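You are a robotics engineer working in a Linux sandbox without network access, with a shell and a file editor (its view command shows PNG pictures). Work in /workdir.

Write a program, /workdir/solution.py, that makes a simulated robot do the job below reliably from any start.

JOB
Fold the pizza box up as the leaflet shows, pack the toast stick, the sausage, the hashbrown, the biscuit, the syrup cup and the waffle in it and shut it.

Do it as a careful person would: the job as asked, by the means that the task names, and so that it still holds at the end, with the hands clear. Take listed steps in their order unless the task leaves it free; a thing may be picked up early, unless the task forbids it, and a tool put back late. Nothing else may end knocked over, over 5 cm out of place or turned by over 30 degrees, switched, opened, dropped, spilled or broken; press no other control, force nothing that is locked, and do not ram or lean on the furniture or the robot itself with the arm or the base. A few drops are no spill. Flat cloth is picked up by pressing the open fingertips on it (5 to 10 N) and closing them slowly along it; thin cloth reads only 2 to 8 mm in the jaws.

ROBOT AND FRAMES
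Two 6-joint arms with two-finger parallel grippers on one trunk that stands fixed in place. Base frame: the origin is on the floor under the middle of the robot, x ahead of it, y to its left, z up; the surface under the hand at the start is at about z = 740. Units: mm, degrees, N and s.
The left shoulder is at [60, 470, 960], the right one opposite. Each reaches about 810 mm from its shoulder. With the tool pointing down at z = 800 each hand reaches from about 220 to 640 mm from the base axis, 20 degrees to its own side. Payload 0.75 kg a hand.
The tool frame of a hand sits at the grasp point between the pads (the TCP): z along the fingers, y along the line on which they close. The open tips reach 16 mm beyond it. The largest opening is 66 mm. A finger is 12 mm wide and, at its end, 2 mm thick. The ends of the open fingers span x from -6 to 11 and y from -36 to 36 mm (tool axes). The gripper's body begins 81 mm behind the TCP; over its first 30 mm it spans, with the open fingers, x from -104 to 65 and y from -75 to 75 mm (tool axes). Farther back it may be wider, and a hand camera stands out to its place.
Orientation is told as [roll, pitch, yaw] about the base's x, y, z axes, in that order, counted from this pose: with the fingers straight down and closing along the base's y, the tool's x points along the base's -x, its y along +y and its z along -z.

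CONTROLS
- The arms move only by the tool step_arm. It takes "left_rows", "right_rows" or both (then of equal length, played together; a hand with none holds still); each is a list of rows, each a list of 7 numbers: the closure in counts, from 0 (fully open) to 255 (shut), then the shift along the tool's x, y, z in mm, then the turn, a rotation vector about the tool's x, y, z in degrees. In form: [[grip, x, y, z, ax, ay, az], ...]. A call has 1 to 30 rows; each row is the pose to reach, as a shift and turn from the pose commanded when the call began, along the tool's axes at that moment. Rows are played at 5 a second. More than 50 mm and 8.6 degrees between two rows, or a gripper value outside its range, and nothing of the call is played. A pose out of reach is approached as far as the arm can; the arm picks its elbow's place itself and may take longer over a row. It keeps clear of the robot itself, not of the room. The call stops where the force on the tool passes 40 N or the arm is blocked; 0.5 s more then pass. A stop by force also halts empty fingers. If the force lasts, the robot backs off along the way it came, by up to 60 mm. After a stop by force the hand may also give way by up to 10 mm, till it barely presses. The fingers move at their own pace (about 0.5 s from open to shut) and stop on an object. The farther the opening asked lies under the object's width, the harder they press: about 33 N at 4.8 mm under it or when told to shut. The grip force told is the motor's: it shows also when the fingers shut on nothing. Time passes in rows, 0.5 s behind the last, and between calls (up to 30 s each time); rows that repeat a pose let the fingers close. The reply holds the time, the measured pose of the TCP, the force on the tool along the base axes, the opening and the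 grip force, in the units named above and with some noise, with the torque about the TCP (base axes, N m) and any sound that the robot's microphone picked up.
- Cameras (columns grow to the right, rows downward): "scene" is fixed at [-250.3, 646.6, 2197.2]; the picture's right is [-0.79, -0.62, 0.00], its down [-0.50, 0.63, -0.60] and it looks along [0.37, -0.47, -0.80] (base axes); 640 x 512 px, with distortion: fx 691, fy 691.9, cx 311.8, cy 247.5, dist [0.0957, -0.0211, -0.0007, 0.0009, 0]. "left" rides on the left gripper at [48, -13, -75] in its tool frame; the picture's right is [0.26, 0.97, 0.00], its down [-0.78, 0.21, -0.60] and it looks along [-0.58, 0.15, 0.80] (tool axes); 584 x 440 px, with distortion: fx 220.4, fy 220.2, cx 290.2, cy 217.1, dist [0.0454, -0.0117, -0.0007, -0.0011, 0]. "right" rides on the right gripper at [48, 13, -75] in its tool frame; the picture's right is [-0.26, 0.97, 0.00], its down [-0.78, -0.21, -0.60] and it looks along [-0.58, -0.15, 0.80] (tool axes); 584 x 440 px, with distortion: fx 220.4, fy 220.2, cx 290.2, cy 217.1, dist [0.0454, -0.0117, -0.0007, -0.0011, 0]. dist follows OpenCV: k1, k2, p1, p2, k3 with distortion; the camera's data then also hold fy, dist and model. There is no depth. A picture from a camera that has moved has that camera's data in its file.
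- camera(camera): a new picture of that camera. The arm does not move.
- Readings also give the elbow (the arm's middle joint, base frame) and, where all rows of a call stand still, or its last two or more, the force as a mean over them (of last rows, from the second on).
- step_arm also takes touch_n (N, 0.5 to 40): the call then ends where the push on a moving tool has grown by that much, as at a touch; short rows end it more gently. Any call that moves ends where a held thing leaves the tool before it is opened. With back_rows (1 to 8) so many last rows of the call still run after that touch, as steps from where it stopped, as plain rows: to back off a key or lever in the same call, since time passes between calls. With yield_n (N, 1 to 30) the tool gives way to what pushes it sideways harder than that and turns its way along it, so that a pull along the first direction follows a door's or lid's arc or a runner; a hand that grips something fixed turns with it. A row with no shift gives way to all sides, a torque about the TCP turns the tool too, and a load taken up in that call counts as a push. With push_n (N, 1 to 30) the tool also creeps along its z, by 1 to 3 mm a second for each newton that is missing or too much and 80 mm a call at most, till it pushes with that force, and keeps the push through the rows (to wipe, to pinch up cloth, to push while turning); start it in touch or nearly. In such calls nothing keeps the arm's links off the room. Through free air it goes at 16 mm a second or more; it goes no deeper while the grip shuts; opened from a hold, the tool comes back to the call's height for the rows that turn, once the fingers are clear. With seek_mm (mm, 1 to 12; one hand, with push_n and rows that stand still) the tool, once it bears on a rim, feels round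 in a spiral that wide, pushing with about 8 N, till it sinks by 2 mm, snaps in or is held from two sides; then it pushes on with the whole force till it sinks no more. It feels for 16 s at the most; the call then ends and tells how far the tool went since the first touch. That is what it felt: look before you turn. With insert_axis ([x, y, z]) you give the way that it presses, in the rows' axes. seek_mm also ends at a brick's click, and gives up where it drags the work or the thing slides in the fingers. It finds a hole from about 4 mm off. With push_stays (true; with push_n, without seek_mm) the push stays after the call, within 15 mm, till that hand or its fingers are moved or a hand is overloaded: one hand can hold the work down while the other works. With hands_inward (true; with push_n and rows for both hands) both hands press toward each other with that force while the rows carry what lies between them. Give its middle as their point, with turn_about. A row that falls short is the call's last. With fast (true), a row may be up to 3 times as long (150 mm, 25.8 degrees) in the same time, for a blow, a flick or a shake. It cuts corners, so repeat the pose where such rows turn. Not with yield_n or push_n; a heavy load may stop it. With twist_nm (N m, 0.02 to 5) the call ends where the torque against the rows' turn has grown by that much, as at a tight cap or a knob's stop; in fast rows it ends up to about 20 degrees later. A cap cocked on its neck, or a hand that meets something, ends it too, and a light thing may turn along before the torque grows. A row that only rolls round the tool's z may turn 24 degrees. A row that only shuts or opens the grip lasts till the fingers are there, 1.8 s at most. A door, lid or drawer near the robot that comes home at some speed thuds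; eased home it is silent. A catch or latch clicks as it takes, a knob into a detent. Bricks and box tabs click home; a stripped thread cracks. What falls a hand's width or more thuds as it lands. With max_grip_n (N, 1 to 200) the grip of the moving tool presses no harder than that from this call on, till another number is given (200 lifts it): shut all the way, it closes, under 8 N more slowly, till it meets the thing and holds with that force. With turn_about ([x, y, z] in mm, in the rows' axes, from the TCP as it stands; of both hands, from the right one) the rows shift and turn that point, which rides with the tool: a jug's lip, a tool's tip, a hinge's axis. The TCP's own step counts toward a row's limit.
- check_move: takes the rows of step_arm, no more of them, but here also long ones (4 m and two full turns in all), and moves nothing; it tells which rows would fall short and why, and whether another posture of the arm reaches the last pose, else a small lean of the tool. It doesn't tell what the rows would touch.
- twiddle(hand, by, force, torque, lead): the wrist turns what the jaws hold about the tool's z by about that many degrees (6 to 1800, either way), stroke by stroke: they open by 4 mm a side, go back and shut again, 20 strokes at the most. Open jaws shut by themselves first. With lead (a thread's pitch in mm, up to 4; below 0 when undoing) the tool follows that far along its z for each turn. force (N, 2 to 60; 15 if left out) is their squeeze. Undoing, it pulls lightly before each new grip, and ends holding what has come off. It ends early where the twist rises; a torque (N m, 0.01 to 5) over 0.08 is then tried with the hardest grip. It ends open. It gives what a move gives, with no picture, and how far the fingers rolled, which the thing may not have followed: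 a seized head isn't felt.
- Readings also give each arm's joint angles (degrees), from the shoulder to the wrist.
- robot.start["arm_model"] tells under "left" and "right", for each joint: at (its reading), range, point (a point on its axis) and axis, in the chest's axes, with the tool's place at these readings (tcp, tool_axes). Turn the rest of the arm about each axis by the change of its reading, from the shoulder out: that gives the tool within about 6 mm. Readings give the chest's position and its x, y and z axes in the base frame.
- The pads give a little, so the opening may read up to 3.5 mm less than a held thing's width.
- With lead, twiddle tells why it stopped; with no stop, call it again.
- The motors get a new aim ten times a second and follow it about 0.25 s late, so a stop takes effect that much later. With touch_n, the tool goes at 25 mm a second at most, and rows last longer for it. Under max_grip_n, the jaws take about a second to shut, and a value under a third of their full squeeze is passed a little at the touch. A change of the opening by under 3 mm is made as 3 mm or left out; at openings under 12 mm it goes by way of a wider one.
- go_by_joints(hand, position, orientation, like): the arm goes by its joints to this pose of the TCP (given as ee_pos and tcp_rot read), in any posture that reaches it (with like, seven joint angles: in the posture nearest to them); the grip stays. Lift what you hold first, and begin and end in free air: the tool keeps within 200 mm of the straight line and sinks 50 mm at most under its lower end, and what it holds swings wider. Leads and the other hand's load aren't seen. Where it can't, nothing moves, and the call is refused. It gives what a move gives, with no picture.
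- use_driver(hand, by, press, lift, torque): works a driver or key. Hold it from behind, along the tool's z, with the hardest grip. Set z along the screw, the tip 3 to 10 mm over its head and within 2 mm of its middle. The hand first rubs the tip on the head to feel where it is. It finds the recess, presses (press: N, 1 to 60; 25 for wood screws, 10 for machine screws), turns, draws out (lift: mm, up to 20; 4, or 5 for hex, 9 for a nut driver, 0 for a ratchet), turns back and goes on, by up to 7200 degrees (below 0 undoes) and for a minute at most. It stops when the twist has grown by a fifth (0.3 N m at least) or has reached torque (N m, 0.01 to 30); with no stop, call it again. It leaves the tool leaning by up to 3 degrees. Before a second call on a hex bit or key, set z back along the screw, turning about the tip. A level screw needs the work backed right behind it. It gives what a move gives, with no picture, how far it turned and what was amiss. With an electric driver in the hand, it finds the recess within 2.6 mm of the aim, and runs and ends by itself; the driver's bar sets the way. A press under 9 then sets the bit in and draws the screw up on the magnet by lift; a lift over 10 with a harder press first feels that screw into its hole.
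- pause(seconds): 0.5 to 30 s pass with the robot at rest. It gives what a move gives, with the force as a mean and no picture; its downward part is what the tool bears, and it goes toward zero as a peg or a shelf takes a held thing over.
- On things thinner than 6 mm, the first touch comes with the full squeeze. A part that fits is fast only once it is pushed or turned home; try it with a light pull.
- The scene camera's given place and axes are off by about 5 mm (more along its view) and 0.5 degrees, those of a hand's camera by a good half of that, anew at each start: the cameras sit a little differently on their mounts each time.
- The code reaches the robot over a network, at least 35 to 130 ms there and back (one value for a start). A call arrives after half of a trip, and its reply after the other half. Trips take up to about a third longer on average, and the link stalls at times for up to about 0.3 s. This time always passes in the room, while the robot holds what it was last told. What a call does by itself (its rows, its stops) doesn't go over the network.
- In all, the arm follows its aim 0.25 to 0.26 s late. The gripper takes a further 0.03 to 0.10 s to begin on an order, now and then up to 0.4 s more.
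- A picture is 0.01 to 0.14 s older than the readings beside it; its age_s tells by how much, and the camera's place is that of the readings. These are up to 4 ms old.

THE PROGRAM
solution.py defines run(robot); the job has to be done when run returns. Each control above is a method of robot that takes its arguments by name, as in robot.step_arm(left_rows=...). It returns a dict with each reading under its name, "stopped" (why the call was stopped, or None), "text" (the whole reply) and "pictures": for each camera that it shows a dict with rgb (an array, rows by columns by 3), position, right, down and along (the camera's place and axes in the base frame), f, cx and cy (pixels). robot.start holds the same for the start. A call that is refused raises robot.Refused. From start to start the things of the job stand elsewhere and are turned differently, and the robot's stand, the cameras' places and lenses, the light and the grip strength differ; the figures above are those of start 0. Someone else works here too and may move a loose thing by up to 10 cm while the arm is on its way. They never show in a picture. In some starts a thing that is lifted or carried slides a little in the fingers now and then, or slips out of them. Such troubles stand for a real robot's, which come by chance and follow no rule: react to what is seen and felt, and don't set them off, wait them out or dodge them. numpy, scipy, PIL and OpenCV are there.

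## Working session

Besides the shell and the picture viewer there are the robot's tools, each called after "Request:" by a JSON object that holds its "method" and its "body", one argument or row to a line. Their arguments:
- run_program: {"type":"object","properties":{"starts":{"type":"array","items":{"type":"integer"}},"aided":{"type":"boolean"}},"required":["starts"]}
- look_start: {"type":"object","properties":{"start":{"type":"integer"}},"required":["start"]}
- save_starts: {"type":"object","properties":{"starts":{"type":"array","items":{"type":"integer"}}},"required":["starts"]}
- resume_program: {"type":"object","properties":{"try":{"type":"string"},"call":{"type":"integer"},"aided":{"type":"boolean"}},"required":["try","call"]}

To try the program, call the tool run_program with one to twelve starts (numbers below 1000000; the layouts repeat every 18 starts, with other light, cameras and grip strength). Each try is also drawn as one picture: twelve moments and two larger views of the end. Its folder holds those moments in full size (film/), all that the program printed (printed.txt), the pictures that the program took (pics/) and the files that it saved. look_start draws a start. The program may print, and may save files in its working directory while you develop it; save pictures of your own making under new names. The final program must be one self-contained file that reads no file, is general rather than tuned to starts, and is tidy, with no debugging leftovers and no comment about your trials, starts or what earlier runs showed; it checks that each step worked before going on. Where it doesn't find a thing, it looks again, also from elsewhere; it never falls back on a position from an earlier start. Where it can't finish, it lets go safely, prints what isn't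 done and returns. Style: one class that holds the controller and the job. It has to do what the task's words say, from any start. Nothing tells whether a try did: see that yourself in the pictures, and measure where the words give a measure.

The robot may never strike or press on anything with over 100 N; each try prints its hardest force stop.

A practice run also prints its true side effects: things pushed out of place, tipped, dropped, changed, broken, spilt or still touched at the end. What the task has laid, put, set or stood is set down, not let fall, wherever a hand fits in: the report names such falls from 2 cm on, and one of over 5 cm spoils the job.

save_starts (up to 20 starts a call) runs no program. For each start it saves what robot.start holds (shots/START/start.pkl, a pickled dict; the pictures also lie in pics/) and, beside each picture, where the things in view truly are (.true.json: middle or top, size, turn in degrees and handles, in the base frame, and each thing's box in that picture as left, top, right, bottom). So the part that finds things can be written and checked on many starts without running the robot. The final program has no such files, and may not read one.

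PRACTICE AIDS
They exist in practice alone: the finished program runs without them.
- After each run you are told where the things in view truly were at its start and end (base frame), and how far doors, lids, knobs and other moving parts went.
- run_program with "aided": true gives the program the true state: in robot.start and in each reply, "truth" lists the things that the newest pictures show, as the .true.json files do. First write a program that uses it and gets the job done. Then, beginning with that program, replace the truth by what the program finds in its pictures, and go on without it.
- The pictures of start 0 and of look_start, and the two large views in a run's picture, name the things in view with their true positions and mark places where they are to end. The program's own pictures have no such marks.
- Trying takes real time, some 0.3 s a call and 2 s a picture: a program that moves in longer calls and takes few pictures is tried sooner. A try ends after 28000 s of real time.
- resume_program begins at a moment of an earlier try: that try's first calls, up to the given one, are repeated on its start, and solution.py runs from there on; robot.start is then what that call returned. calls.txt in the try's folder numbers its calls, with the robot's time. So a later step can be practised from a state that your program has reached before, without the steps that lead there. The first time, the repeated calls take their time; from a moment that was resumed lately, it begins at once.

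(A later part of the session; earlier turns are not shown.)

```bash
cd /workdir; cat src/c_wplace.py src/d_fold.py
```

```text
    # ------------------------------------------------------------------ finding the box and moving it

    def look(self, camera="right", least=16):
        self.observe(self.shoot(camera), least)

    def angle(self, name):
        """A fold's angle, the inner wall's with that of the wall's top; 0 while it is in doubt."""
        share = np.isin(np.arange(STATE_SIZE), [FOLD[name], FOLD["top" if name == "inner" else name]]) * 1.0
        return share @ self.state * (share @ self.covariance @ share < 7 ** 2)

    def disturb(self, name, angle):
        """Notes that a panel is being worked on, and should end at about that angle."""
        self.state[FOLD[name]] = angle
        self.forget(FOLD[name], 15)
        if name == "inner":
            self.state[[FOLD["top"], FOLD[name]]] = angle / 2
        self.forget(BOX, [8, 8, 3])
        for other in CREASES:
            self.forget(FOLD[other], 3 * (self.state[FOLD[other]] > 20) * (name in family(other)))

    def park(self, hand):
        if np.linalg.norm(self.pose(hand)[0] - PARKED[hand]) > 30:
            self.travel(hand, PARKED[hand], DOWN, OPEN)

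    def view(self, point, heading):
        """Brings the right hand near a point of the box's frame, with its camera turned about that way."""
        tip = self.at(*point)
        radial = (tip - SHOULDER["right"]) * [1, 1, 0]
        tip += X * excess(BEAM + 115 - tip[0]) - unit(radial) * excess(np.linalg.norm(radial) - 520)
        tools = (turn(Z * (self.state[BOX][2] + heading + extra)) @ DOWN for extra in (0, 20, -20, 40, -40))
        tool = next((tool for tool in tools if self.reaches("right", tip, tool, 6)), DOWN)
        self.travel("right", tip, tool, OPEN)

    def relocate(self):
        """Finds the box anew. The right hand's camera has the first look while the lid lies flat."""
        flat = self.state[FOLD["back"]] < 15
        self.park("left")
        self.forget(BOX, [40, 40, 12])
        for camera in ("right", "scene")[::1 if flat else -1]:
            if camera == "scene":
                self.park("right")
            else:
                self.view((10, -80, 210 if flat else 260), 0)
            with suppress(Failed):
                return self.look(camera, least=55)
        raise Failed("the box can't be found")

    def best_place(self, costs, bother):
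        """Among poses of the box, the one at which one of these ways of doing a step costs least.

        A cost is a function of `spot`, which tells where a point of the box lies in each pose; moving the box
        at all costs `bother`.
        Returns the pose, the side wall by which to move the box there, and the best way's index.
        """
        walls = [side for side in SIDES if self.angle(side) > 66]
        steps = np.arange(-20, 21) * 12.0
        moves = np.stack(np.meshgrid(steps, steps, np.arange(-10, 11) * 6.0 if walls else [0.0]), -1).reshape(-1, 3)
        moving = moves.any(1)

        def spot(x, y, share=1.0):
            poses = self.state[BOX] + moves * share
            cos, sin = np.cos(np.radians(poses[:, 2])), np.sin(np.radians(poses[:, 2]))
            return poses[:, :2] + np.stack([cos * x - sin * y, sin * x + cos * y], -1)

        edges = self.local(self.edge_points(self.state, EDGE_PLACE))
        front, standing = max(edges[:, 1].max(), 104) + 2, edges[edges[:, 2] > 15][::6, :2]
        rim = np.concatenate([np.linspace(a, b, 8) for s in (1, -1) for a, b in (
            ((0, front), (s * 95, front)), ((s * 95, front), (s * 150, min(front - 45, 150))),
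            ((s * 150, min(front - 45, 150)), (s * 150, -100)), ((s * 150, -100), (s * 136, -325)),
            ((s * 136, -325), (s * 40, -395)))])
        room, *midway = (np.min([on_map(self.room, spot(*point, share)) for point in rim], 0)
                         for share in (1, 0.35, 0.7))
        tightest = np.min([room, *midway], 0)
        total = (3 * moving * excess(18 - room) + 30 * excess(min(room[~moving][0] - 3, 8) - tightest)
                 + 3 * excess(60 - np.minimum(*(on_map(self.support, spot(0, y)) for y in (0, -160))))
                 + excess(110 - np.min([spot(*point)[:, 0] for point in rim[::4]], 0))
                 + 3 * excess(BEAM - 15 - np.min([spot(*point)[:, 0] for point in [(0, 0), *standing]], 0))
                 + 1.5 * excess(np.abs(wrap(self.state[BOX][2] + moves[:, 2] + 8)) - 52)
                 + bother * moving + 0.04 * np.linalg.norm(moves * [1, 1, 3], axis=1))
        handles = np.array([self.upright_cost(spot(SIDES[side] * 99, -30), 90) + self.upright_cost(
            spot(SIDES[side] * 99, -30, 0), 90) for side in walls] or [0 * total])
        ways = np.array([cost(spot) for cost in costs])
        total += handles.min(0) * moving + ways.min(0)
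        best = total.argmin()
        self.log("place", moves[best], round(total[best]), round(ways[:, best].min()), "now", round(total[~moving][0]), "room", round(room[best]))
        return self.state[BOX] + moves[best], walls and walls[handles[:, best].argmin()], ways[:, best].argmin()

    @staticmethod
    def upright_cost(places, span):
        """The cost of working at these places with the right hand upright, when it is that wide."""
        reach = np.linalg.norm(places - SHOULDER["right"][:2], axis=-1)
        return 2 * (excess(BEAM + span - places[:, 0]) + excess(reach - 555) + excess(250 - reach))

    def crease_cost(self, name, along, spot):
        """The cost of raising a panel there. The arm is stiffest across its own plane, and a push
        within that plane changes the force on the pin."""
        _, point, axis, _ = PANELS[name]
        origin, axis, out = point + np.abs(axis[:2]) * along, axis[:2], np.cross(Z, axis)[:2]
        radial = spot(*origin) - SHOULDER["right"][:2]
        reach = np.linalg.norm(radial, axis=1)
        cosine = np.clip((radial * (spot(*origin + out) - spot(*origin))).sum(1) / reach, -1, 1)
        angle = np.degrees(np.arccos(cosine))
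        margin = np.minimum(
            np.interp(angle, [0, 15, 30, 45, 105, 120, 135, 180], [450, 490, 525, 535, 500, 450, 410, 395]) - reach,
            reach - np.interp(angle, [0, 30, 60, 120, 180], [320, 260, 220, 230, 300]))
        nearest = np.min([spot(*origin + out * a + axis * b)[:, 0] for a, b in (
            (105, 30), (105, -30), (25, 110), (25, -110), (-150, 60), (-150, -60))], 0)
        return (22000 * np.abs(cosine) / reach + 2 * excess(20 - margin) + 2 * excess(BEAM + 5 - nearest)
                + 3 * excess(20 - on_map(self.support, spot(*origin + out * 60))))

    def make_room(self, *costs):
        """Slides the box to where one of these ways of doing a step is easiest; tells which."""
        for count in range(4):
            goal, wall, way = self.best_place(costs, 16 + 14 * count)
            if count == 3 or np.array_equal(goal, self.state[BOX]):
                return way
            if wall:
                self.shift(wall, goal)
            else:
                self.drag(goal)
            self.relocate()

    def drag(self, goal):
        """Presses both fingertips on the middle of the flat blank and slides it to a place."""
        way = vec(*(goal - self.state[BOX])[:2], 0)
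        start, tool = self.at(0, -85, CARD), self.tool(-Z, Y)
        self.travel("right", start + Z * 10, tool, OPEN)
        self.press("right", (start, tool, OPEN), 7)
        before = self.pose("right")[0]
        self.bear("right", [(start + way * 1.15, tool, OPEN)], unit(way) * 2.5 - Z * 7, speed=8, rows=7)
        self.state[BOX][:2] += 0.87 * (self.pose("right")[0] - before)[:2]
        self.move("right", (self.pose("right")[0] + Z * 10, tool), speed=5)

    def shift(self, side, goal):
        """Takes a side wall between the fingers and slides the box to a pose."""
        start = self.state[BOX].copy()

        def pose(place, height, sense, width):
            axes = turn(Z * place[2])
            return (vec(*place[:2], TABLE + height) + axes @ vec(SIDES[side] * 99, -30, 0),
                    axes @ turn(Z * 90 * sense) @ DOWN, width)

        sense = min((1, -1), key=lambda sense: self.strain("right", [pose(p, 28, sense, 0) for p in (start, goal)]))
        self.travel("right", *pose(start, 28, sense, 50))
        self.squeeze = 200.0
        self.grip("right", 0, rows=2)
        if not 0.8 < self.opening() < 5:
            self.disturb(side, 60)
            raise Failed("the side wall isn't between the fingers")
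        before = self.pose("right")
        count = 1 + int(abs(goal[2] - start[2]) / 4)
        self.move("right", *[pose(start + (goal - start) * k / count, 29, sense, 0) for k in range(1, count + 1)],
                  speed=16)
        after = self.pose("right")
        yaw = turn_of(after[1] @ before[1].T)[2]
        self.state[BOX] = [*(after[0] + turn(Z * yaw) @ (self.at(0, 0, 0) - before[0]))[:2], start[2] + yaw]
        self.grip("right", 50, rows=2)

    # ------------------------------------------------------------------ folding

    def opening(self, hand="right"):
        return self.reading[hand + "_width"]

    def fingertips(self, hand, sense):
        """Where the pinning fingertip and the working one are."""
        tip, tool = self.pose(hand)
        half = tool[:, 1] * sense * self.opening(hand) / 2
        return tip - half, tip + half

    @staticmethod
    def spanning(pinning, working, down, sense):
        """The pose and opening with the fingertips at two points and the fingers about along `down`."""
        across = unit(working - pinning)
        along = unit(down - across * (down @ across))
        return ((pinning + working) / 2, np.array([np.cross(across * sense, along), across * sense, along]).T,
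                np.linalg.norm(working - pinning))

    def crease(self, name, along):
        """A crease that lies on the table, with the hand's easiest way of standing astride it."""
        parent, (x, y), axis, _ = PANELS[name]
        y -= 3.4 * (name == "inner")
        origin, out = self.at(*vec(x, y, 0) + np.abs(axis) * along), self.way(*np.cross(Z, axis))
        tilts = (0, 10, -10, 18, -18) if self.angle(name) > FLAT else (0,)
        aside = np.cross(Z, out) * 19 * (name in ("inner", "flap"))  # centres the gripper's body between the walls
        options = [Crease(origin + aside * sense, out, sense, tilt, lean)
                   for sense in (1, -1) for tilt in tilts for lean in (STEEPEST, 36, 24)]
        return min(options, key=lambda crease: abs(crease.tilt) / 3 - 4 * crease.lean + self.strain(
            "right", [self.astride(crease, 5, CARD, lean, 50) for lean in np.linspace(-5, crease.lean, 7)]))

    @staticmethod
    def astride(crease, inset, height, lean, width):
        """The pose with one fingertip that far inside a crease and that high, the other outside it."""
        lean = turn(np.cross(crease.out, Z) * lean)
        across, along = lean @ crease.out, lean @ turn(crease.out * crease.tilt) @ -Z
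        side = np.cross(across * crease.sense, along)
        lift = TIP_THICKNESS * max(across[2], 0) + TIP_WIDTH / 2 * abs(side[2])
        return (crease.origin - crease.out * inset + Z * (height + lift) + across * width / 2,
                np.array([side, across * crease.sense, along]).T, width)

    def inset(self, crease):
        """How far inside the crease the pinning fingertip is."""
        return (crease.origin - self.fingertips("right", crease.sense)[0]) @ crease.out

    def pin(self, crease, inset):
        """Feels for the table with one fingertip and pins the card with the other; returns the lean at
        which the first just clears the table."""
        low = OPEN * np.sin(np.radians(5))
        self.press("right", self.astride(crease, inset, low, -5, OPEN), 12)
        table = self.fingertips("right", crease.sense)[1][2]
        self.bear("right", [self.astride(crease, inset, CARD, lean, OPEN) for lean in (-2.6, 0)], -Z * PIN)
        card = self.fingertips("right", crease.sense)[0][2]
        self.tell(f"table {table - TABLE:.2f} card {card - table:.2f}")
        return np.degrees((table + 0.6 - card) / (OPEN - 4))

    def pinned(self, crease, inset, steps, push=PIN, pull=0.0, tighter=0.0, speed=7.0):
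        """With one fingertip pressed on the card, goes through these leans and openings. A pull inward
        takes the squeeze off that fingertip, so that it doesn't slide."""
        self.bear("right", [(*self.astride(crease, inset, CARD, lean, width)[:2], width - tighter)
                            for lean, width in steps], -Z * push - crease.out * pull, speed)

    def follow(self, crease, inset):
        """The crease where it lies now that the card has gone along with the pinning fingertip."""
        shift = (self.fingertips("right", crease.sense)[0] + crease.out * inset - crease.origin) * [1, 1, 0]
        self.state[BOX][:2] += (crease.out * (shift @ crease.out))[:2]
        self.force["right"][:2] = self.load["right"][:2]
        return crease._replace(origin=crease.origin + shift)

    def pinch(self, crease, inset, lean, span, length, push):
        """Shuts the jaws from that span on; tells whether they stop at the panel's edge. A steep
        panel doesn't stop them: it rises along the outer finger."""
        while span > inset + 0.35 * length:
            self.pinned(crease, inset, [(lean, span - 5 * (lean > 20))] * 2, push, pull=2, tighter=10, speed=60)
            self.tell(f"pinch {span:.1f} inset {self.inset(crease):.1f}")
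            if self.opening() > span - 8:
                return True
            span = self.opening() - 1
        return False

    def roll(self, crease, inset, leans, length, push):
        """The outer fingertip, which holds the panel's edge, lifts it as the hand rolls over the pinning one."""
        held = self.opening()
        angle = np.arccos(min((held - inset) / length, 1))
        ahead = angle + np.arcsin(inset / length * np.sin(np.radians(leans)))
        spans = held + length * (np.cos(ahead) - np.cos(angle)) - inset * (1 - np.cos(np.radians(leans)))
        self.pinned(crease, inset, zip(leans, spans), push, pull=2, tighter=10, speed=60)
        self.peek(f"rolled {leans[-1]:.0f} {spans[-1]:.1f} inset {self.inset(crease):.1f}")

    def raise_panel(self, name, crease, length):
        """Takes a low panel's edge with one fingertip and rolls it up; one that gets steep is shut farther."""
        angle = self.angle(name)
        inset, level = min(OPEN - 4 - length * np.cos(np.radians(angle)), 16), -1.5
        self.move("right", self.astride(crease, inset, 12, level if angle > FLAT else -5, OPEN), speed=15)
        self.settle("right")
        if angle > FLAT:
            self.press("right", self.astride(crease, inset, CARD, level, OPEN), PIN)
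            self.squeeze, push = 8.5, PIN + 2
        else:
            level = self.pin(crease, inset) - 0.4  # the fingertip holds best at the very foot of the edge
            self.squeeze, push = 13.0, PIN + 9
            self.pinned(crease, inset, [(level, OPEN)] * 2, push)
        inset = self.inset(crease)
        self.disturb(name, min(angle + 24, 60))
        lean, steep = level, True
        if self.pinch(crease, inset, level, inset + length * np.cos(np.radians(angle)), length, push):
            lean = crease.lean
            start = [level + 1, level + 3] if angle > FLAT else np.linspace(level + 0.3, 1, 5)
            self.roll(crease, inset, np.r_[start, np.linspace(3.5, lean, 12)], length, push)
            steep = angle > 15 and not self.pinch(crease, inset, lean, self.opening() - 1, length, push)
        if steep and angle > 15:
            self.squeeze = 12.0
            self.pinned(crease, inset, [(max(lean, 20), inset + 6), (crease.lean, 0.67 * inset + 2)], 12,
                        tighter=6, speed=4)
            self.peek("leant")
            self.pinned(crease, inset, [(crease.lean * 0.65, inset + 12), (0, inset + 32)], 8, speed=7)
        else:
            self.pinned(crease, inset, [(max(lean - 5, level), (self.opening() + OPEN) / 2),
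                                        (max(lean - 12, level), OPEN), (level, OPEN)], 11, speed=60)
        return self.follow(crease, inset)

    @staticmethod
    def reaching(inset, angle):
        """The lean and opening that put the outer fingertip on a panel that stands at that angle."""
        a, radius = np.radians(angle), 0.7 * inset
        out = inset + TIP_THICKNESS + radius * np.cos(a) + CARD / 2 * np.sin(a)
        up = radius * np.sin(a) - CARD / 2 * (1 + np.cos(a))
        return np.degrees(np.arctan2(up, out)), np.hypot(out, up) - TIP_THICKNESS

    def flatten(self, name, crease, length, last):
        """Pins the card as far inside a raised panel as the jaws span, and holds the panel bent over to an angle."""
        inset = min(length + 4, OPEN - length * np.cos(np.radians(self.angle(name))) - 6)
        self.move("right", self.astride(crease, inset, 60, -1, OPEN), self.astride(crease, inset, 8, -1, OPEN), speed=15)
        self.settle("right")
        self.press("right", self.astride(crease, inset, CARD, -1, OPEN), PIN)
        inset = self.inset(crease)
        self.disturb(name, lasting(last, HOLD))
        sweep = [self.reaching(inset, angle) for angle in np.linspace(85, last, 7)]
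        self.squeeze = 15.0
        self.pinned(crease, inset, sweep, PIN + 3, speed=6)
        self.peek(f"swept {last:.0f} inset {inset:.1f} {self.inset(crease):.1f}")
        self.call("pause", seconds=HOLD)
        self.pinned(crease, inset, sweep[-2::-1] + [(0, OPEN)], 8, speed=6)
        return self.follow(crease, inset)

    def stand_up(self, name, along):
        """Raises a flat panel and bends it over so far that it springs back to about upright."""
        length, wanted, least, last = STANDING[name.split()[-1]]
        bent = False
        for count in range(9):
            inset = 18 + 1.3 * excess(self.state[FOLD[name]] - 38)  # so that the camera sees the panel's inner face
            hover = self.astride(self.crease(name, along), inset, 62, 0, OPEN)
            self.travel("right", *hover, height=TABLE + (62 if count else 110))
            try:
                self.look()
            except Failed:
                self.relocate()
                self.travel("right", *hover)
            angle, crease = self.angle(name), self.crease(name, along)
            self.log("crease", name, along, crease.sense, crease.tilt, crease.lean, round(angle))
            if angle >= least:
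                return
            if angle < 45:
                crease = self.raise_panel(name, crease, length)
            else:
                last = min(last + bent * min((wanted - angle) / 0.65, 12), 175)
                crease, bent = self.flatten(name, crease, length, last), True
            inset, width = self.inset(crease), self.width["right"]
            self.move("right", self.astride(crease, inset, 8, 0, width),
                      self.astride(crease, inset + (OPEN - width) / 2, 14, 0, OPEN), speed=15)
        raise Failed(f"the {name} panel doesn't stand")

    def retreat(self, hand):
        """Stops pressing, lets go, turns the hand upright over its lower fingertip and lifts it clear."""
        self.squeeze = 200.0
        tip, tool = self.pose(hand)
        self.aim[hand], self.effort[hand], self.width[hand] = self.joints(hand), np.zeros(6), self.opening(hand)
        half = tool[:, 1] * np.copysign(0.5, tool[2, 1])
        lower, wide = tip - half * self.opening(hand) + Z * 4, np.clip(self.opening(hand) + 15, 30, OPEN)
        upright = turn(unit(np.cross(tool[:, 2], -Z)) * max(np.degrees(np.arccos(-tool[2, 2])) - 8, 0))
        if not self.reaches(hand, tip + Z * 95, upright @ tool, 2):
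            upright = np.eye(3)
        self.move(hand, (tip + Z, tool), (tip + Z * 2.5, tool), (tip + Z * 4, tool), (lower + half * wide, tool, wide),
                  speed=4)
        tip = lower + upright @ half * wide
        self.move(hand, (tip, upright @ tool), (tip + Z * excess(TABLE + 95 - tip[2]), upright @ tool), speed=20)

    def withdraw(self, hand):
        """Lets go and draws the hand back along its fingers."""
        tip, tool = self.pose(hand)
        self.aim[hand], self.effort[hand] = self.joints(hand), np.zeros(6)
        width = min(self.opening(hand) + 25 * (self.opening(hand) > 0.8), OPEN)
        self.move(hand, (tip, tool, width))
        with suppress(Failed):
            self.move(hand, (tip - tool[:, 2] * 65, tool), speed=12)

    def let_go(self):
        """Frees both hands from whatever they hold or touch."""
        for hand in HANDS:
            tip = self.pose(hand)[0]
            self.trim[hand] = np.zeros(6)
            if tip[2] < TABLE + 65 and self.opening(hand) > 0.8:
                self.retreat(hand)
            elif np.linalg.norm(tip - PARKED[hand]) > 30:
                self.withdraw(hand)

    def attempt(self, step, *arguments, tries=6):
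        """Does a step; where it goes wrong, lets go, finds the box anew and tries again."""
        for count in range(tries):
            try:
                if count:
                    self.relocate()
                return step(*arguments)
            except Failed as trouble:
                self.log("RETRY", step.__name__, trouble)
                self.let_go()
                if count == tries - 1:
                    raise

    def fold_all(self, fold, cost, ways):
        """Folds some panels, the easiest first; a way is a panel's name and where to work on it."""
        tried = dict.fromkeys(ways, 0)

        def fold_easiest():
            left = list(tried)
            way = left[self.make_room(*[lambda spot, way=way: cost(*way, spot) + 8 * tried[way] for way in left])]
            tried[way] += 1
            fold(*way)
            return way[0]

        while tried:
            done = self.attempt(fold_easiest)
            tried = {way: count for way, count in tried.items() if way[0] != done}
            self.mark(done.replace(" ", "_"))

    def ear_cost(self, name, corner, spot):
        pin = spot(corner[0] * 76, corner[1] * 60)
        return self.upright_cost(pin, 140) + 5 * excess(40 - on_map(self.support, pin))

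    def fold_ear(self, name, corner):
        """One fingertip pins the floor near the corner while the hand turns and shuts the ear against it.

        The other fingertip leads its finger: a push at the ear's top would lean the wall in and run the ear aground.
        """
        s, e = corner

        def pose(sense, heading, width, height=0.0):
            cos, sin = np.cos(np.radians(heading)), np.sin(np.radians(heading))
            pinning = self.at(s * 76, e * 66, CARD + height)
            lead = np.interp(heading, [-20, 25], [0.24, 0]) * self.way(-s * cos, -e * sin, 0)
            return self.spanning(pinning, pinning + unit(self.way(-s * sin, e * cos, 0.07)) * width, lead - Z, sense)

        sweep = ((-58, OPEN), (-27, 60), (-8, 53), (14, 35), (33, 18), (52, CARD + 2))
        pose = partial(pose, min((1, -1), key=lambda sense: self.strain("right", [pose(sense, *step) for step in sweep])))
        self.travel("right", *pose(*sweep[0], 62))
        self.settle("right", tries=2)
        self.move("right", pose(*sweep[0], 8), speed=14)
        self.press("right", pose(*sweep[0]), PIN + 3)
        self.disturb(name, 74 + 8 * (e > 0))
        self.state[FOLD[PANELS[name][0]]], yaw = 77, self.state[BOX][2]
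        self.squeeze = 20.0
        self.bear("right", [pose(*step) for step in sweep[1:]], -Z * (PIN + 3))
        self.peek("ear over")
        if e > 0:
            self.call("pause", seconds=HOLD)
        self.bear("right", [pose(45, 30), pose(40, OPEN)], -Z * 12, speed=9)
        self.peek("ear free")
        self.move("right", pose(40, OPEN, 10), pose(40, OPEN, 70), speed=25)
        self.relocate()
        if self.state[FOLD[name]] < 50 or abs(self.state[BOX][2] - yaw) > 8:
            raise Failed(f"the {name} isn't folded in")
        self.assume(name, 74 + 8 * (e > 0), 4)
```

```bash
cd /workdir; cat src/e_walls.py src/x_job.py
```

```text
    # ------------------------------------------------------------------ the front wall

    def outside(self, sense, slant, y, z, lean, width):
        """The left hand's pose with its outer fingertip there, leaning out over the front wall and along it."""
        axes = turn(self.way(-lean, 0, 0)) @ turn(self.way(0, -slant, 0))
        across, along = axes @ self.way(0, 1, 0), axes @ -Z
        return (self.at(0, y, z) - across * width / 2,
                np.array([np.cross(across * sense, along), across * sense, along]).T, width)

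    def holding_floor(self, height=0.0):
        """The right hand's pose with both fingertips on the back of the floor."""
        return self.at(0, -62, CARD + 1.5 + height), self.tool((0, 0.4, -1), (-1, 0, 0)), 56.0

    def front_cost(self, spot):
        """The cost of working on the front wall with the left hand, while the right one holds the floor."""
        wall = spot(0, 101.5)
        ahead, toward = spot(0, 102.5) - wall, SHOULDER["left"][:2] - wall
        reach = np.linalg.norm(toward, axis=1)
        bearing = np.degrees(np.arctan2(ahead[:, 0] * toward[:, 1] - ahead[:, 1] * toward[:, 0], (ahead * toward).sum(1)))
        return (0.4 * excess(reach - 540) + 2 * excess(reach - 690) + 1.2 * excess(np.abs(bearing - 35) - 8)
                + 2 * excess(BEAM + 105 - np.minimum(wall[:, 0], spot(0, -100)[:, 0] + 10))
                + 3 * excess(15 - on_map(self.room, spot(0, 175))) + 3 * excess(25 - on_map(self.support, spot(0, 165))))

    def survey_left(self):
        """Learns how the left hand and its camera sit, from views of the box's front."""
        toward = (self.at(0, 100, 0) - SHOULDER["left"]) * [1, 1, 0]
        out, pictures = unit(toward), []
        for back, side, lean, yaw, height in ((150, 0, 10, 0, 170), (110, 50, 30, 60, 160), (110, -10, 30, -60, 160),
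                                              (50, 20, 38, -90, 150), (50, 20, 38, 90, 150)):
            tip = SHOULDER["left"] + out * min(np.linalg.norm(toward) - back, 560 + 3.3 * lean) + np.cross(Z, out) * side
            tool = turn(np.cross(out, Z) * lean) @ turn(Z * (np.degrees(np.arctan2(out[1], out[0])) + yaw)) @ DOWN
            self.travel("left", vec(max(tip[0], BEAM + 130), tip[1], TABLE + height), tool, height=0)
            pictures.append(self.shoot("left"))
        self.calibrate(pictures)

    def fold_front(self):
        """The left hand raises the front wall, rolls the inner wall over the ears and clamps the two together."""
        def arc(radius, angle):
            a = np.radians(angle)
            return 101.5 + radius * np.cos(a), 1.5 + radius * np.sin(a), 33 + 9 * (angle / 90) ** 2, OPEN

        rise = [arc(*place) for place in ((49, 16), (47, 30), (46, 45), (46, 60), (46, 72), (45.5, 82), (45, 88))]
        over = [(103, 39, 45, OPEN), (103, 32, 48, OPEN)] + [(103, 32, 48, width) for width in (48, 40, 34, 29, 25)]

        def cost(sense, slant):
            return (self.strain("left", [self.outside(sense, slant, *step) for step in [arc(60, 0)] + rise + over])
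                    + abs(slant) / 2 + excess(BEAM + 105 + 1.7 * slant - self.at(0, 100, 0)[0]) / 2)

        sense, slant = min(product((1, -1), range(-16, 25, 4)), key=lambda way: cost(*way))
        self.log("front", sense, slant, cost(sense, slant))
        if cost(sense, slant) == np.inf:
            raise Failed("the left hand can't reach the front wall")
        outside = partial(self.outside, sense, slant)
        self.travel("left", *outside(175, 80, 33, OPEN))
        self.look("left")
        self.travel("right", *self.holding_floor(12))
        self.disturb("front", 90)
        self.disturb("inner", 180)
        self.settle("right")
        self.press("right", self.holding_floor(), 18)
        held = self.pose("right")[0] - self.at(0, 0, 0)

        def fingertip():
            """Where the outer fingertip is from the wall's crease; the box is where the right hand holds it."""
            self.state[BOX][:2] = (self.pose("right")[0] - held)[:2]
            return self.local(self.fingertips("left", sense)[1])[1:] - [101.5, 1.5]

        def go(step):
            fingertip()
            self.move("left", outside(*step), speed=4)
            self.tell(f"go {np.round(step)} {fingertip() + [101.5, 1.5]}", "left")

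        def slip_under():
            for y in np.arange(165, 149, -3.0):
                self.move("left", (*outside(y, low, 33, OPEN), -Z), speed=3)
                self.tell(f"feel {y} {fingertip()}", "left")
                if fingertip()[0] + 101.5 > y + 3.5:
                    return False
            return True

        self.move("left", outside(190, 60, 33, OPEN), outside(174, 10, 33, OPEN), speed=14)
        self.settle("left")
        self.press("left", outside(171, 1.2, 33, OPEN), 7)
        low = fingertip()[1] + 2
        for count in range(4):
            self.move("left", outside(169, low + 0.5, 33, OPEN), speed=4)
            if slip_under():
                break
            for angles in ((0, 2, 4, 7), (10, 14, 18), (23, 28, 33), (38, 43, 48)):
                radius = np.linalg.norm(fingertip())
                self.move("left", *[(*outside(*arc(radius, a)), turn(self.way(a, 0, 0)) @ self.way(0, -7, 2))
                                    for a in angles], speed=5)
                self.tell(f"lift {fingertip()}", "left")
            self.move("left", *[outside(*arc(*place)) for place in ((64, 35), (68, 20), (69, 6))], speed=6)
        else:
            raise Failed("the front wall doesn't come up")
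        for step in rise + rise[-1:]:
            go(step)
            self.strive("left")
        self.peek("up")
        self.squeeze = 16.0
        self.effort["left"][:] = 0
        for step, down in zip(over, (3, 4, 3, 4, 6, 8, 10)):
            fingertip()
            self.move("left", (*outside(*step), self.way(0, -4, -down)), speed=2)
            self.tell(f"over {step} {fingertip() + [101.5, 1.5]}", "left")
        self.latch_front(outside, sense)

    def latch_front(self, outside, sense):
        """The right hand pushes the inner wall's foot to the slots; the left one presses it down till its tabs click."""
        pushing = partial(self.pushing, -X, 0, width=44.0)
        self.move("right", self.holding_floor(4), speed=3)
        self.tell("let go", "left")
        self.move("right", self.holding_floor(55), pushing(54, 56, 42), speed=14)
        self.settle("right")
        for y, z in ((58, 39), (66, 30), (76, 23), (86, 19), (90, 17)):
            self.move("right", (*pushing(y, z, 42), self.way(0, np.interp(y, [56, 90], [0, 4]), 0)), speed=4)
            self.tell(f"push {y} {z}")
        self.squeeze, pull = 22.0, 4.0
        clamp = outside(103, 32, 48, 22)[:2]
        for push in (10, 14, 18, 22, 25, 28, 31, 33, 33, 33):
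            self.move("left", (*clamp, 0, self.way(0, -pull, -push)), speed=1)
            self.grip("left", 0, rows=5)
            astray = self.local(self.fingertips("left", sense)[1])[1] - 105
            self.tell(f"press {push} pull {pull:.1f} astray {astray:.1f}", "left")
            pull = np.clip(pull + 0.4 * astray, 2, 10)
            if self.clicks >= 2:
                break
        self.squeeze = 8.0
        self.move("left", (*clamp, 0, self.way(0, -2, -3)), speed=1)
        self.tell("eased", "left")
        self.move("right", pushing(76, 22, 42), speed=4)
        self.move("right", pushing(26, 62, 42), speed=14)
        self.move("left", outside(105, 32, 48, 34), outside(108, 32, 48, 45), speed=1.5)
        self.tell("loose", "left")
        self.move("left", outside(135, 75, 45, 50), speed=12)

    # ------------------------------------------------------------------ the lid

    def lid_pose(self, back, lid):
        """The lid's rotation and shift with the back wall and the lid folded that far."""
        state = self.state.copy()
        state[LID] = back, lid
        return panel_poses(state)["lid"]

    def back_cost(self, spot):
        """The cost of holding the tray with the left hand while the right one works on the lid."""
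        reach = np.linalg.norm(spot(0, 20) - SHOULDER["left"][:2], axis=1)
        return (0.3 * excess(reach - 580) + 2 * excess(reach - 690) + 2 * excess(BEAM + 110 - spot(0, 20)[:, 0])
                + 3 * excess(90 - on_map(self.support, spot(0, 0)))
                + self.upright_cost(spot(88, -80), 0) + self.upright_cost(spot(-88, -80), 90)
                + np.minimum(*(self.upright_cost(spot(s * 92, 65), 90) + self.upright_cost(spot(s * 92, -330), 80)
                               for s in (1, -1))))

    def pin_tray(self):
        """The left hand presses both fingertips on the floor or, where it can't reach that, on the front wall's top."""
        def pose(sense, place, lean, yaw, height=0.0):
            return (self.at(*place) + Z * height,
                    turn(Z * yaw) @ turn(self.way(-lean, 0, 0)) @ self.tool(-Z, X * sense), OPEN)

        def cost(way):
            strain = self.strain("left", [pose(*way, 70), pose(*way)])
            if strain == np.inf:
                return strain
            middles, radii = arm_balls("left", inverse("left", *pose(*way)[:2]), OPEN)
            gap = min(clearance(middles[6:], radii[6:], walls), (middles[:, 2] - radii)[12:].min() - TABLE - 22)
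            return strain + 3 * excess(9 - gap) + abs(way[3]) / 10 + way[1][1] / 5 + 1.6 * way[1][2]

        walls = self.solids(["front", "inner", *SIDES])
        way = min([*product((1, -1), product((-20, 0, 20), (22, 34, 46), [CARD + 2]), (22, 30, 38), range(-30, 31, 10)),
                   *product((1, -1), [(0, 98, 58)], (25, 35, 45), (-5, 0, 5))], key=cost)
        self.log("pin tray", way)
        self.travel("left", *pose(*way, 12))
        self.settle("left")
        self.press("left", pose(*way), 20 if way[1][2] < 10 else 12)
        return partial(pose, *way)

    def tuck_ear(self, side):
        """Squeezes a back ear toward its side wall, so that it no longer sticks out over the back wall."""
        s = SIDES[side]

        def pose(sense, angle, radius, height=0.0):
            cos, sin = np.cos(np.radians(angle)), np.sin(np.radians(angle))
            behind = self.at(s * (96.5 - radius * sin + 3 * cos), -98 - radius * cos - 3 * sin, 12 + height)
            outside = self.at(s * np.interp(angle, [80, 160], [120, 108]), -57, 12 + height)
            return self.spanning(behind + unit(outside - behind) * min(np.linalg.norm(outside - behind), OPEN),
                                 behind, -Z, sense)

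        sweep = ((45, 24), (80, 27), (110, 31), (135, 35), (163, 38))
        pose = partial(pose, min((1, -1), key=lambda sense: self.strain("right", [pose(sense, *step) for step in sweep])))
        self.travel("right", *pose(*sweep[0], 55))
        self.settle("right")
        self.move("right", pose(*sweep[0]), speed=9)
        self.peek("behind ear")
        self.squeeze = 15.0
        self.move("right", *[pose(*step) for step in sweep[1:]], speed=5)
        self.peek("tucked")
        self.call("pause", seconds=HOLD)
        self.move("right", *[pose(*step) for step in sweep[-2:0:-1]], speed=8)
        self.move("right", pose(*sweep[1], 60), speed=20)
        self.peek("ear free")
        self.state[FOLD[side + " back ear"]] = 92

    def raise_back(self):
        """Takes a wing between the fingers and bends first the back wall and then the lid, so that the lid stays up."""
        def pose(s, sense, back, lid, width=0.0, height=0.0):
            rotation, shift = self.lid_pose(back, lid)
            return (rotation @ vec(s * 90.5, -262, 22 + height) + shift,
                    rotation @ turn(X * 45) @ turn(Y * -3 * s) @ turn(Z * 90 * sense) @ DOWN, width)

        start = self.state[LID]
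        up = list(np.linspace(start + [8, 3], (86, 3), 9))
        over = list(np.linspace(up[-1], (34, 58), 6)[1:])
        way = min(product((1, -1), (1, -1)), key=lambda way: self.strain(
            "right", [pose(*way, *angles) for angles in [start] + up + over]))
        self.log("wing", way, self.strain("right", [pose(*way, *angles) for angles in [start] + up + over]))
        pose = partial(pose, *way)
        self.travel("right", *pose(*start, 40, 45))
        self.settle("right")
        self.move("right", pose(*start, 40), speed=12)
        self.squeeze = 14.0
        self.grip("right", 0, rows=5)
        self.peek("wing held")
        if not 0.8 < self.opening() < 5:
            raise Failed("the wing isn't between the fingers")
        self.expect_lid(35, 30)
        for swing in (up, over):
            for angles in swing:
                self.move("right", pose(*angles), speed=8)
                self.strive("right")
            self.call("pause", seconds=HOLD)
        self.move("right", pose(40, 40), pose(42, 26), speed=8)
        self.peek("lowered")
        self.grip("right", 30, rows=2)
        self.peek("let go")
        tip, tool, _ = pose(42, 26)
        self.move("right", (tip - tool[:, 2] * 70, tool), speed=15)
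        self.peek("lid free")

    def lid_angle(self):
        """How far the lid has turned from the table; it is shut at 180."""
        return self.state[FOLD["back"]] + self.state[FOLD["lid"]]

    def expect_lid(self, back, lid):
        self.state[LID] = back, lid
        self.forget(LID, [5, 15])
        self.forget(BOX, [6, 6, 2])

    def pushing(self, closing, yaw, y, z, lean, width=0.0):
        """A hand's pose with its tip there, leaning back from it and then turned by a yaw."""
        return self.at(0, y, z), turn(Z * yaw) @ turn(self.way(lean, 0, 0)) @ self.tool(-Z, closing), width

    def push_lid(self, speed, **poses):
        """Takes the lid one step on. It gives way easily, unless it is caught on something."""
        tracks = {hand: self.track(hand, [pose], speed) for hand, pose in poses.items()}
        rows = max(map(len, tracks.values()))
        self.play({hand: self.track(hand, [pose], speed, least=rows) for hand, pose in poses.items()})
        miss = np.linalg.norm(self.pose("right")[0] - poses["right"][0])
        self.peek(f"push {self.local(poses['right'][0])[1:]} miss {miss:.1f}", "left")
        if miss > 5 and np.linalg.norm(self.reading["right_contact_force"]) > 12:
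            raise Failed("the lid is caught")

    def shut_lid(self):
        """The right hand pushes the lid over and down, while the left one tucks the flap in behind the front wall.

        The push begins at the lid's crease and sets the back wall upright first: else the wings catch on the back ears.
        """
        rotation, shift = self.lid_pose(*self.state[LID])
        _, rear, top = self.local(rotation @ vec(0, -346, 0) + shift)
        arc = [(-101.5 - 66 * np.cos(np.radians(a)), 1.5 + 66 * np.sin(np.radians(a)), np.interp(a, [45, 92], [60, 42]))
               for a in np.linspace(np.clip(self.state[FOLD["back"]] + 10, 33, 70), 93, 6)]
        approach = [(min(rear, arc[0][0]) - 40, 80, arc[0][2]), (arc[0][0] - 22, arc[0][1] + 2, arc[0][2])]
        over = arc + [(-84, 77, 35), (-57, 88, 25)]
        down = [(-20, 93, 20), (-8, 84, 20), (1, 76, 20), (6, 69, 20), (8, 55, 20)]
        tuck = [(135, 140), (112, 135), (79, 108), (82, 86), (85, 68), (88, 66)]
        ways = [(closing, yaw) for closing in (Y, -Y) for yaw in range(-45, 16, 15)]
        pushing = partial(self.pushing, *min(ways, key=lambda way: abs(way[1]) / 2 + self.strain(
            "right", [self.pushing(*way, *step) for step in approach + over + down], alone=True)))
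        closing, yaw, lean = min(product((Y, -Y), range(-45, 46, 15), (-48, -40)), key=lambda way: abs(way[1]) / 3 + way[2] + self.strain(
            "left", [self.pushing(*way[:2], *place, way[2]) for place in tuck + [(105, 32)]], alone=True))
        guiding = partial(self.pushing, closing, yaw, lean=lean)
        self.log("shut", pushing.args, closing, yaw, lean, self.lid_angle(), self.strain("right", [pushing(*step) for step in approach + over + down], alone=True), self.strain("left", [guiding(*place) for place in tuck + [(105, 32)]], alone=True))
        self.squeeze = 10.0
        self.travel("left", *guiding(*tuck[0]))
        self.move("left", guiding(130, 60), guiding(116, 32), speed=14)
        self.settle("left")
        self.move("left", guiding(106, 32), speed=4)
        self.travel("right", *pushing(*approach[0]), height=TABLE + min(top, 200) + 40)
        self.move("right", pushing(*approach[1]), speed=10)
        self.settle("right", tries=2)
        self.peek("behind", "left")
        self.expect_lid(80, 60)
        for step in over:
            self.push_lid(6, right=pushing(*step))
        self.move("left", guiding(135, 45), guiding(*tuck[0]), guiding(*tuck[1]), speed=14)
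        self.push_lid(4, right=pushing(*down[0]))
        for hand in HANDS:
            self.settle(hand, tries=2)
        self.snap("left", "before")
        self.move("left", guiding(*tuck[2]), speed=4)
        self.settle("left", tries=2)
        self.snap("left", "tucked"); self.tell("tucked", "left")
        for step, place in zip(down[1:], tuck[3:]):
            self.push_lid(3, right=pushing(*step), left=guiding(*place))
            self.tell("guide", "left")
        self.snap("left", "in")
        self.move("left", guiding(110, 76), guiding(140, 110), speed=8)
        self.peek("left off", "left")
        self.press("right", pushing(*down[-1]), 6)
        self.peek("pressed", "left")
        self.call("pause", seconds=HOLD)
        self.move("right", pushing(8, 70, 20), speed=3)
        self.peek("eased", "left")
        self.move("right", pushing(-20, 160, 20), speed=15)
        self.peek("released", "left")
        self.expect_lid(88, 91)

    # ------------------------------------------------------------------ the job

    def get_ready(self):
        """Clears the view, finds the blank and maps the table."""
        first = dict(self.reading["pictures"]["scene"], name="scene")
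        for hand in HANDS:
            self.anchor(hand)
        self.play({hand: self.track(hand, [(PARKED[hand], DOWN)], 45) for hand in HANDS})
        picture = self.shoot("scene")
        self.find_blank(picture)
        self.learn_colours([picture])
        self.observe(picture)
        self.map_table([picture, dict(first, rgb=tinted(first["rgb"], self.gains["scene"]))])

    def survey_right(self):
        """Learns how the right hand and its camera sit, from views of the blank."""
        pictures = []
        for (x, y, z), along, yaw in (((-20, -300, 130), (0, 0, -1), 10), ((-20, -200, 130), (0, -0.3, -1), 80),
                                      ((-50, -60, 130), (0.3, 0, -1), 0), ((0, -60, 130), (0, 0.3, -1), -70),
                                      ((-90, -120, 70), (0, 0, -1), 90)):
            tip = self.at(x, y, z)
            self.travel("right", tip + X * excess(BEAM + 110 - tip[0]), self.tool(along, turn(Z * yaw) @ Y), height=0)
            pictures.append(self.shoot("right"))
        self.calibrate(pictures)

    def fold_sides(self):
        self.fold_all(self.stand_up, self.crease_cost, [(side, along) for side in SIDES for along in (-60, 0, 65)])

    def fold_ears(self):
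        self.relocate()
        self.fold_all(self.fold_ear, self.ear_cost, [
            (f"{side} {end} ear", (s, e)) for side, s in SIDES.items() for end, e in (("front", 1), ("back", -1))])

    def fold_front_wall(self):
        self.fold_all(self.stand_up, self.crease_cost, [("inner", 0)])
        self.attempt(self.close_front, tries=4)

    def close_front(self):
        self.make_room(self.front_cost)
        for side in SIDES:  # a grip sets the side wall upright
            self.shift(side, self.state[BOX].copy())
        self.relocate()
        self.park("right")
        if "left" not in self.wood:
            self.survey_left()
        self.mark("ready")
        self.fold_front()
        self.relocate()
        if self.clicks < 2 or self.angle("front") < 75:
            raise Failed("the front wall's tabs aren't in their slots")

    def fold_wings(self):
        self.fold_all(self.stand_up, self.crease_cost,
                      [(side + " wing", along) for side in SIDES for along in (-225, -265, -305)])
        self.fold_all(self.stand_up, self.crease_cost, [("flap", 0)])

    def fold_back(self):
        self.make_room(self.back_cost)
        self.travel("right", self.at(0, -200, 150 + 130 * (self.lid_angle() > 15)), self.tool(-Z, Y))
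        pinning = self.pin_tray()
        if self.lid_angle() < 15:
            for side in SIDES:
                self.tuck_ear(side)
        self.raise_back()
        self.move("left", pinning(8), speed=4)
        self.move("left", pinning(75), speed=20)
        self.relocate()
        if self.lid_angle() < 35:
            raise Failed("the lid doesn't stay up")

    def shut(self):
        self.park("right")
        self.shut_lid()
        self.relocate()
        if self.lid_angle() < 172:
            raise Failed("the lid doesn't stay shut")

    def run(self):
        """Does the steps in turn; where one can't be done, says what is left."""
        steps = [("finding the blank", self.get_ready),
                 ("looking at the blank", partial(self.attempt, self.survey_right, tries=2)),
                 ("folding the side walls", self.fold_sides),
                 ("folding the ears", self.fold_ears),
                 ("folding the front wall", self.fold_front_wall),
                 ("folding the wings and the flap", self.fold_wings),
                 ("raising the back wall and the lid", partial(self.attempt, self.fold_back, tries=3)),
                 ("packing the foods", self.pack),
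                 ("shutting the lid", partial(self.attempt, self.shut, tries=3))]
        for count, (_, step) in enumerate(steps):
            if count < getattr(self, "stage", 0): continue  # dev
            try:
                step()
                self.stage = count + 1; self.mark(f"stage{count + 1}")
            except (Failed, self.robot.Refused) as trouble:
                with suppress(Failed, self.robot.Refused):
                    self.let_go()
                print(f"Stopped because {trouble}. Not done: " + ", ".join(name for name, _ in steps[count:]) + ".")
                return
        print("The box is folded, packed and shut.")
```

```bash
cd /workdir; cat src/z_dev.py exp/common.py; cat lg2.sh
```

```text
import pickle, traceback, time
PEEK = True
np.set_printoptions(suppress=True, precision=1, linewidth=220)
NAMES = {"pizza box front wall": "front", "pizza box wall top": "top", "pizza box inner wall": "inner",
         "pizza box back wall": "back", "pizza box lid": "lid", "pizza box lid flap": "flap"}
for a_, b_ in (("left", "far"), ("right", "near")):
    NAMES.update({f"pizza box {a_} side": b_, f"pizza box {a_} front ear": b_ + " front ear",
                  f"pizza box {a_} back ear": b_ + " back ear", f"pizza box {a_} lid wing": b_ + " wing"})
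SHORT = {n: "".join(w[0] for w in n.split()).upper() if " " in n else n for n in CREASES}


def overlay(job, picture, path):
    im = picture["rgb"].copy()
    k = 2
    im = cv2.resize(im, None, fx=k, fy=k, interpolation=cv2.INTER_CUBIC)
    eye, axes = job.camera_pose(picture)
    pts = job.edge_points(job.state, EDGE_PLACE + Z * 1.5)
    ah = (pts - eye) @ axes
    ok = (np.hypot(ah[:, 0], ah[:, 1]) < 1.9 * ah[:, 2]) & ~job.hidden(eye, pts, job.state)
    for u in job.project(picture, pts)[ok]:
        if np.abs(u).max() < 2000:
            cv2.circle(im, tuple(np.round((u + .5) * k - .5).astype(int)), 1, (255, 0, 0), -1)
    cv2.imwrite(path, im[..., ::-1])


class Dev(PizzaBoxJob):
    def __init__(self, robot, resume=None):
        super().__init__(robot)
        self.calls, self.truth, self.shots = 0, {}, 0
        if resume:
            marks = [pickle.load(open(path, "rb")) for path in resume]
            self.__dict__.update(min(marks, key=lambda m: abs(m["reading"]["time_s"] - robot.start.get("time_s", 0))
                                     + np.abs(vec(*m["reading"]["right_ee_pos"]) - robot.start.get("right_ee_pos", 0)).sum()))
            self.reading = robot.start if "left_ee_pos" in robot.start else self.reading
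        self.robot = robot
        self.take_truth(robot.start)
        self.logfile = open("log.txt", "w", buffering=1)

    def take_truth(self, reply):
        for t in reply.get("truth", []):
            self.truth[t["name"]] = dict(t, call=self.calls)

    def log(self, *a):
        print(f"[{self.calls} {self.reading['time_s']:.0f}s]", *a, file=self.logfile)

    def call(self, control, **arguments):
        reply = super().call(control, **arguments)
        self.calls += 1
        self.take_truth(reply)
        if control == "step_arm":
            self.datafile = getattr(self, "datafile", None) or open("data.pkl", "wb")
            pickle.dump(({k: v for k, v in reply.items() if k.startswith(("left", "right", "time"))}, arguments, dict(self.command),
                         dict(self.aim), dict(self.force), dict(self.trend), self.state[:12].copy()), self.datafile); self.datafile.flush()
        extra = [l for l in reply["text"].split("\n") if not l.startswith(("left", "right", "chest", "time", "taken", "stops so far"))]
        if extra:
            self.log("NOTE", extra)
        return reply

    def shoot(self, name):
        picture = super().shoot(name)
        self.shots += 1
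        self.last_picture = picture
        pickle.dump((picture, self.state.copy(), self.covariance.copy(), self.camera_shift, dict(self.truth), self.calls),
                    open(f"shot{self.calls:04d}.pkl", "wb"))
        return picture

    def mark(self, name):
        d = {k: v for k, v in self.__dict__.items() if k not in ("robot", "logfile", "datafile", "send", "hook", "last_picture", "outside_")}
        pickle.dump(d, open(f"mark_{name}.pkl", "wb"))
        self.log("MARK", name, "call", self.calls)

    def hook(self, *a):
        pass

    def angles(self):
        return {NAMES[n]: t["now"] for n, t in self.truth.items() if n in NAMES and t["call"] == self.calls}

    def true_box(self):
        t = self.truth["pizza box"]
        return vec(*t["centre"][:2], wrap(t["yaw"] - 180))

    def tell(self, label, hand="right"):
        p, r = self.pose(hand)
        t = self.truth.get("pizza box")
        self.log(label, "tip", self.local(p), "err", self.local(p) - self.local(forward(hand, self.aim[hand])[0]),
                 "w", self.reading[hand + "_width"], "gf", self.reading[hand + "_gripper_force"],
                 "F", vec(*self.reading[hand + "_contact_force"]) @ turn(Z * self.state[BOX][2]),
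                 "box", t and (*map(int, t["centre"]), int(wrap(t["yaw"] - 180)), t["tilt"]),
                 " ".join(f"{SHORT[n]}={a:.0f}" for n, a in self.angles().items() if abs(a) > 0.7))

    def peek(self, label, camera="right"):
        if PEEK and not self.angles():
            self.snap(camera, label.replace(" ", "_"))
        self.tell(label)

    def sync(self, camera="scene"):
        """dev: take box pose and folds from the truth"""
        if camera: self.shoot(camera)
        a = self.angles()
        for n, v in a.items():
            self.state[FOLD[n]] = v
        s = self.state.copy(); s[BOX] = self.true_box()
        self.state[BOX] = s[BOX] + vec(0, -3, -0.6)
        self.log("sync", self.state[BOX], {SHORT[n]: round(v) for n, v in a.items() if abs(v) > 1})

    def observe(self, picture, *a, **k):
        if getattr(self, "cheat", False):
            for n, t in self.truth.items():
                if n in NAMES:
                    i = FOLD[NAMES[n]]
                    self.state[i] = t["now"]; self.covariance[i, :] = self.covariance[:, i] = 0; self.covariance[i, i] = 0.5
        return super().observe(picture, *a, **k)

    def seen(self, picture, fit):
        keep, self.state = self.state, fit.state
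        overlay(self, picture, f"ov_{self.calls:04d}_look.png")
        sd = np.sqrt(np.diag(fit.covariance))
        self.log("look", picture["name"], f"{fit.right}/{fit.wrong}", "d", self.state[BOX] - self.true_box() if self.truth else self.state[BOX],
                 " ".join(f"{SHORT[n]}={self.state[FOLD[n]]:.0f}~{sd[FOLD[n]]:.0f}/{self.angles().get(n, np.nan):.0f}" for n in CREASES
                          if sd[FOLD[n]] > 5 or np.sqrt(self.covariance[FOLD[n], FOLD[n]]) > 5 or abs(self.angles().get(n, self.state[FOLD[n]]) - self.state[FOLD[n]]) > 3))
        self.state = keep

    def spotted(self, name, picture, score, pose):
        t = self.truth.get(name)
        self.log("spot", name, picture["name"], f"{score:.2f}", "at", self.local(pose[:3]), int(wrap(pose[3] - self.state[BOX][2], 180)),
                 *(("err", pose[:2] - t["centre"][:2], round(pose[2] - t["foot_top_z"][0], 1), int(wrap(pose[3] - t["yaw"], symmetry(name))), "tilt", t["tilt"], "" if t["call"] == self.calls else "old") if t else ()))

    def snap(self, camera, name=None):
        picture = self.shoot(camera)
        keep = self.state.copy()
        for n, a in self.angles().items():
            self.state[FOLD[n]] = a
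        overlay(self, picture, f"ov_{self.calls:04d}_{name or camera}.png")
        self.state = keep
        return picture


def run(robot):
    job = Dev(robot, RESUME)
    try:
        experiment(job)
    except Exception:
        job.log(traceback.format_exc())
        print(traceback.format_exc()[-120:])
    job.mark("end")


def slow(j, every=1):
    """dev: log every few rows"""
    def send(batch, send=j.send):
        n = send(batch[:every])
        h = next(iter(batch[0]))
        p, r = j.pose(h); w = j.reading[h + "_width"]; t = j.truth["pizza box"]
        j.log("   row", j.local(p - r[:, 1] * w / 2), j.local(p + r[:, 1] * w / 2), "w", w, "cmd %.1f" % batch[n - 1][h][2], "gf", j.reading[h + "_gripper_force"],
              "F", vec(*j.reading[h + "_contact_force"]) @ turn(Z * j.state[BOX][2]), t["centre"], t["tilt"],
              " ".join(f"{SHORT[n]}={a:.0f}" for n, a in j.angles().items() if abs(a) > 0.7))
        return n
    j.send = send
#!/bin/bash
# lg2.sh rundir from [to] [drop-pattern] [width]
grep -v '^ ' /workdir/runs/$1/log.txt | awk -F'[[ ]' -v a=${2:-0} -v b=${3:-9999} '$2>=a && $2<=b' | sed -E "s/ +/ /g; s/\[ /[/g; s/ \]/]/g; s/, 74[12],/,/; s/, 0\)/)/; s/the commanded pose.*//; s/^\[([0-9]+) [0-9]+s\]/\1/; s/, /,/g; s/ box / /; s/ (${4:-NBE|FBE|FW|NW|flap})=[0-9]+//g; s/ tip \[[^]]*\]//" | cut -c1-${5:-170}
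grep -A40 Traceback /workdir/runs/$1/log.txt | grep -E 'line|Error|Failed' | tail -5 | cut -c1-150
```

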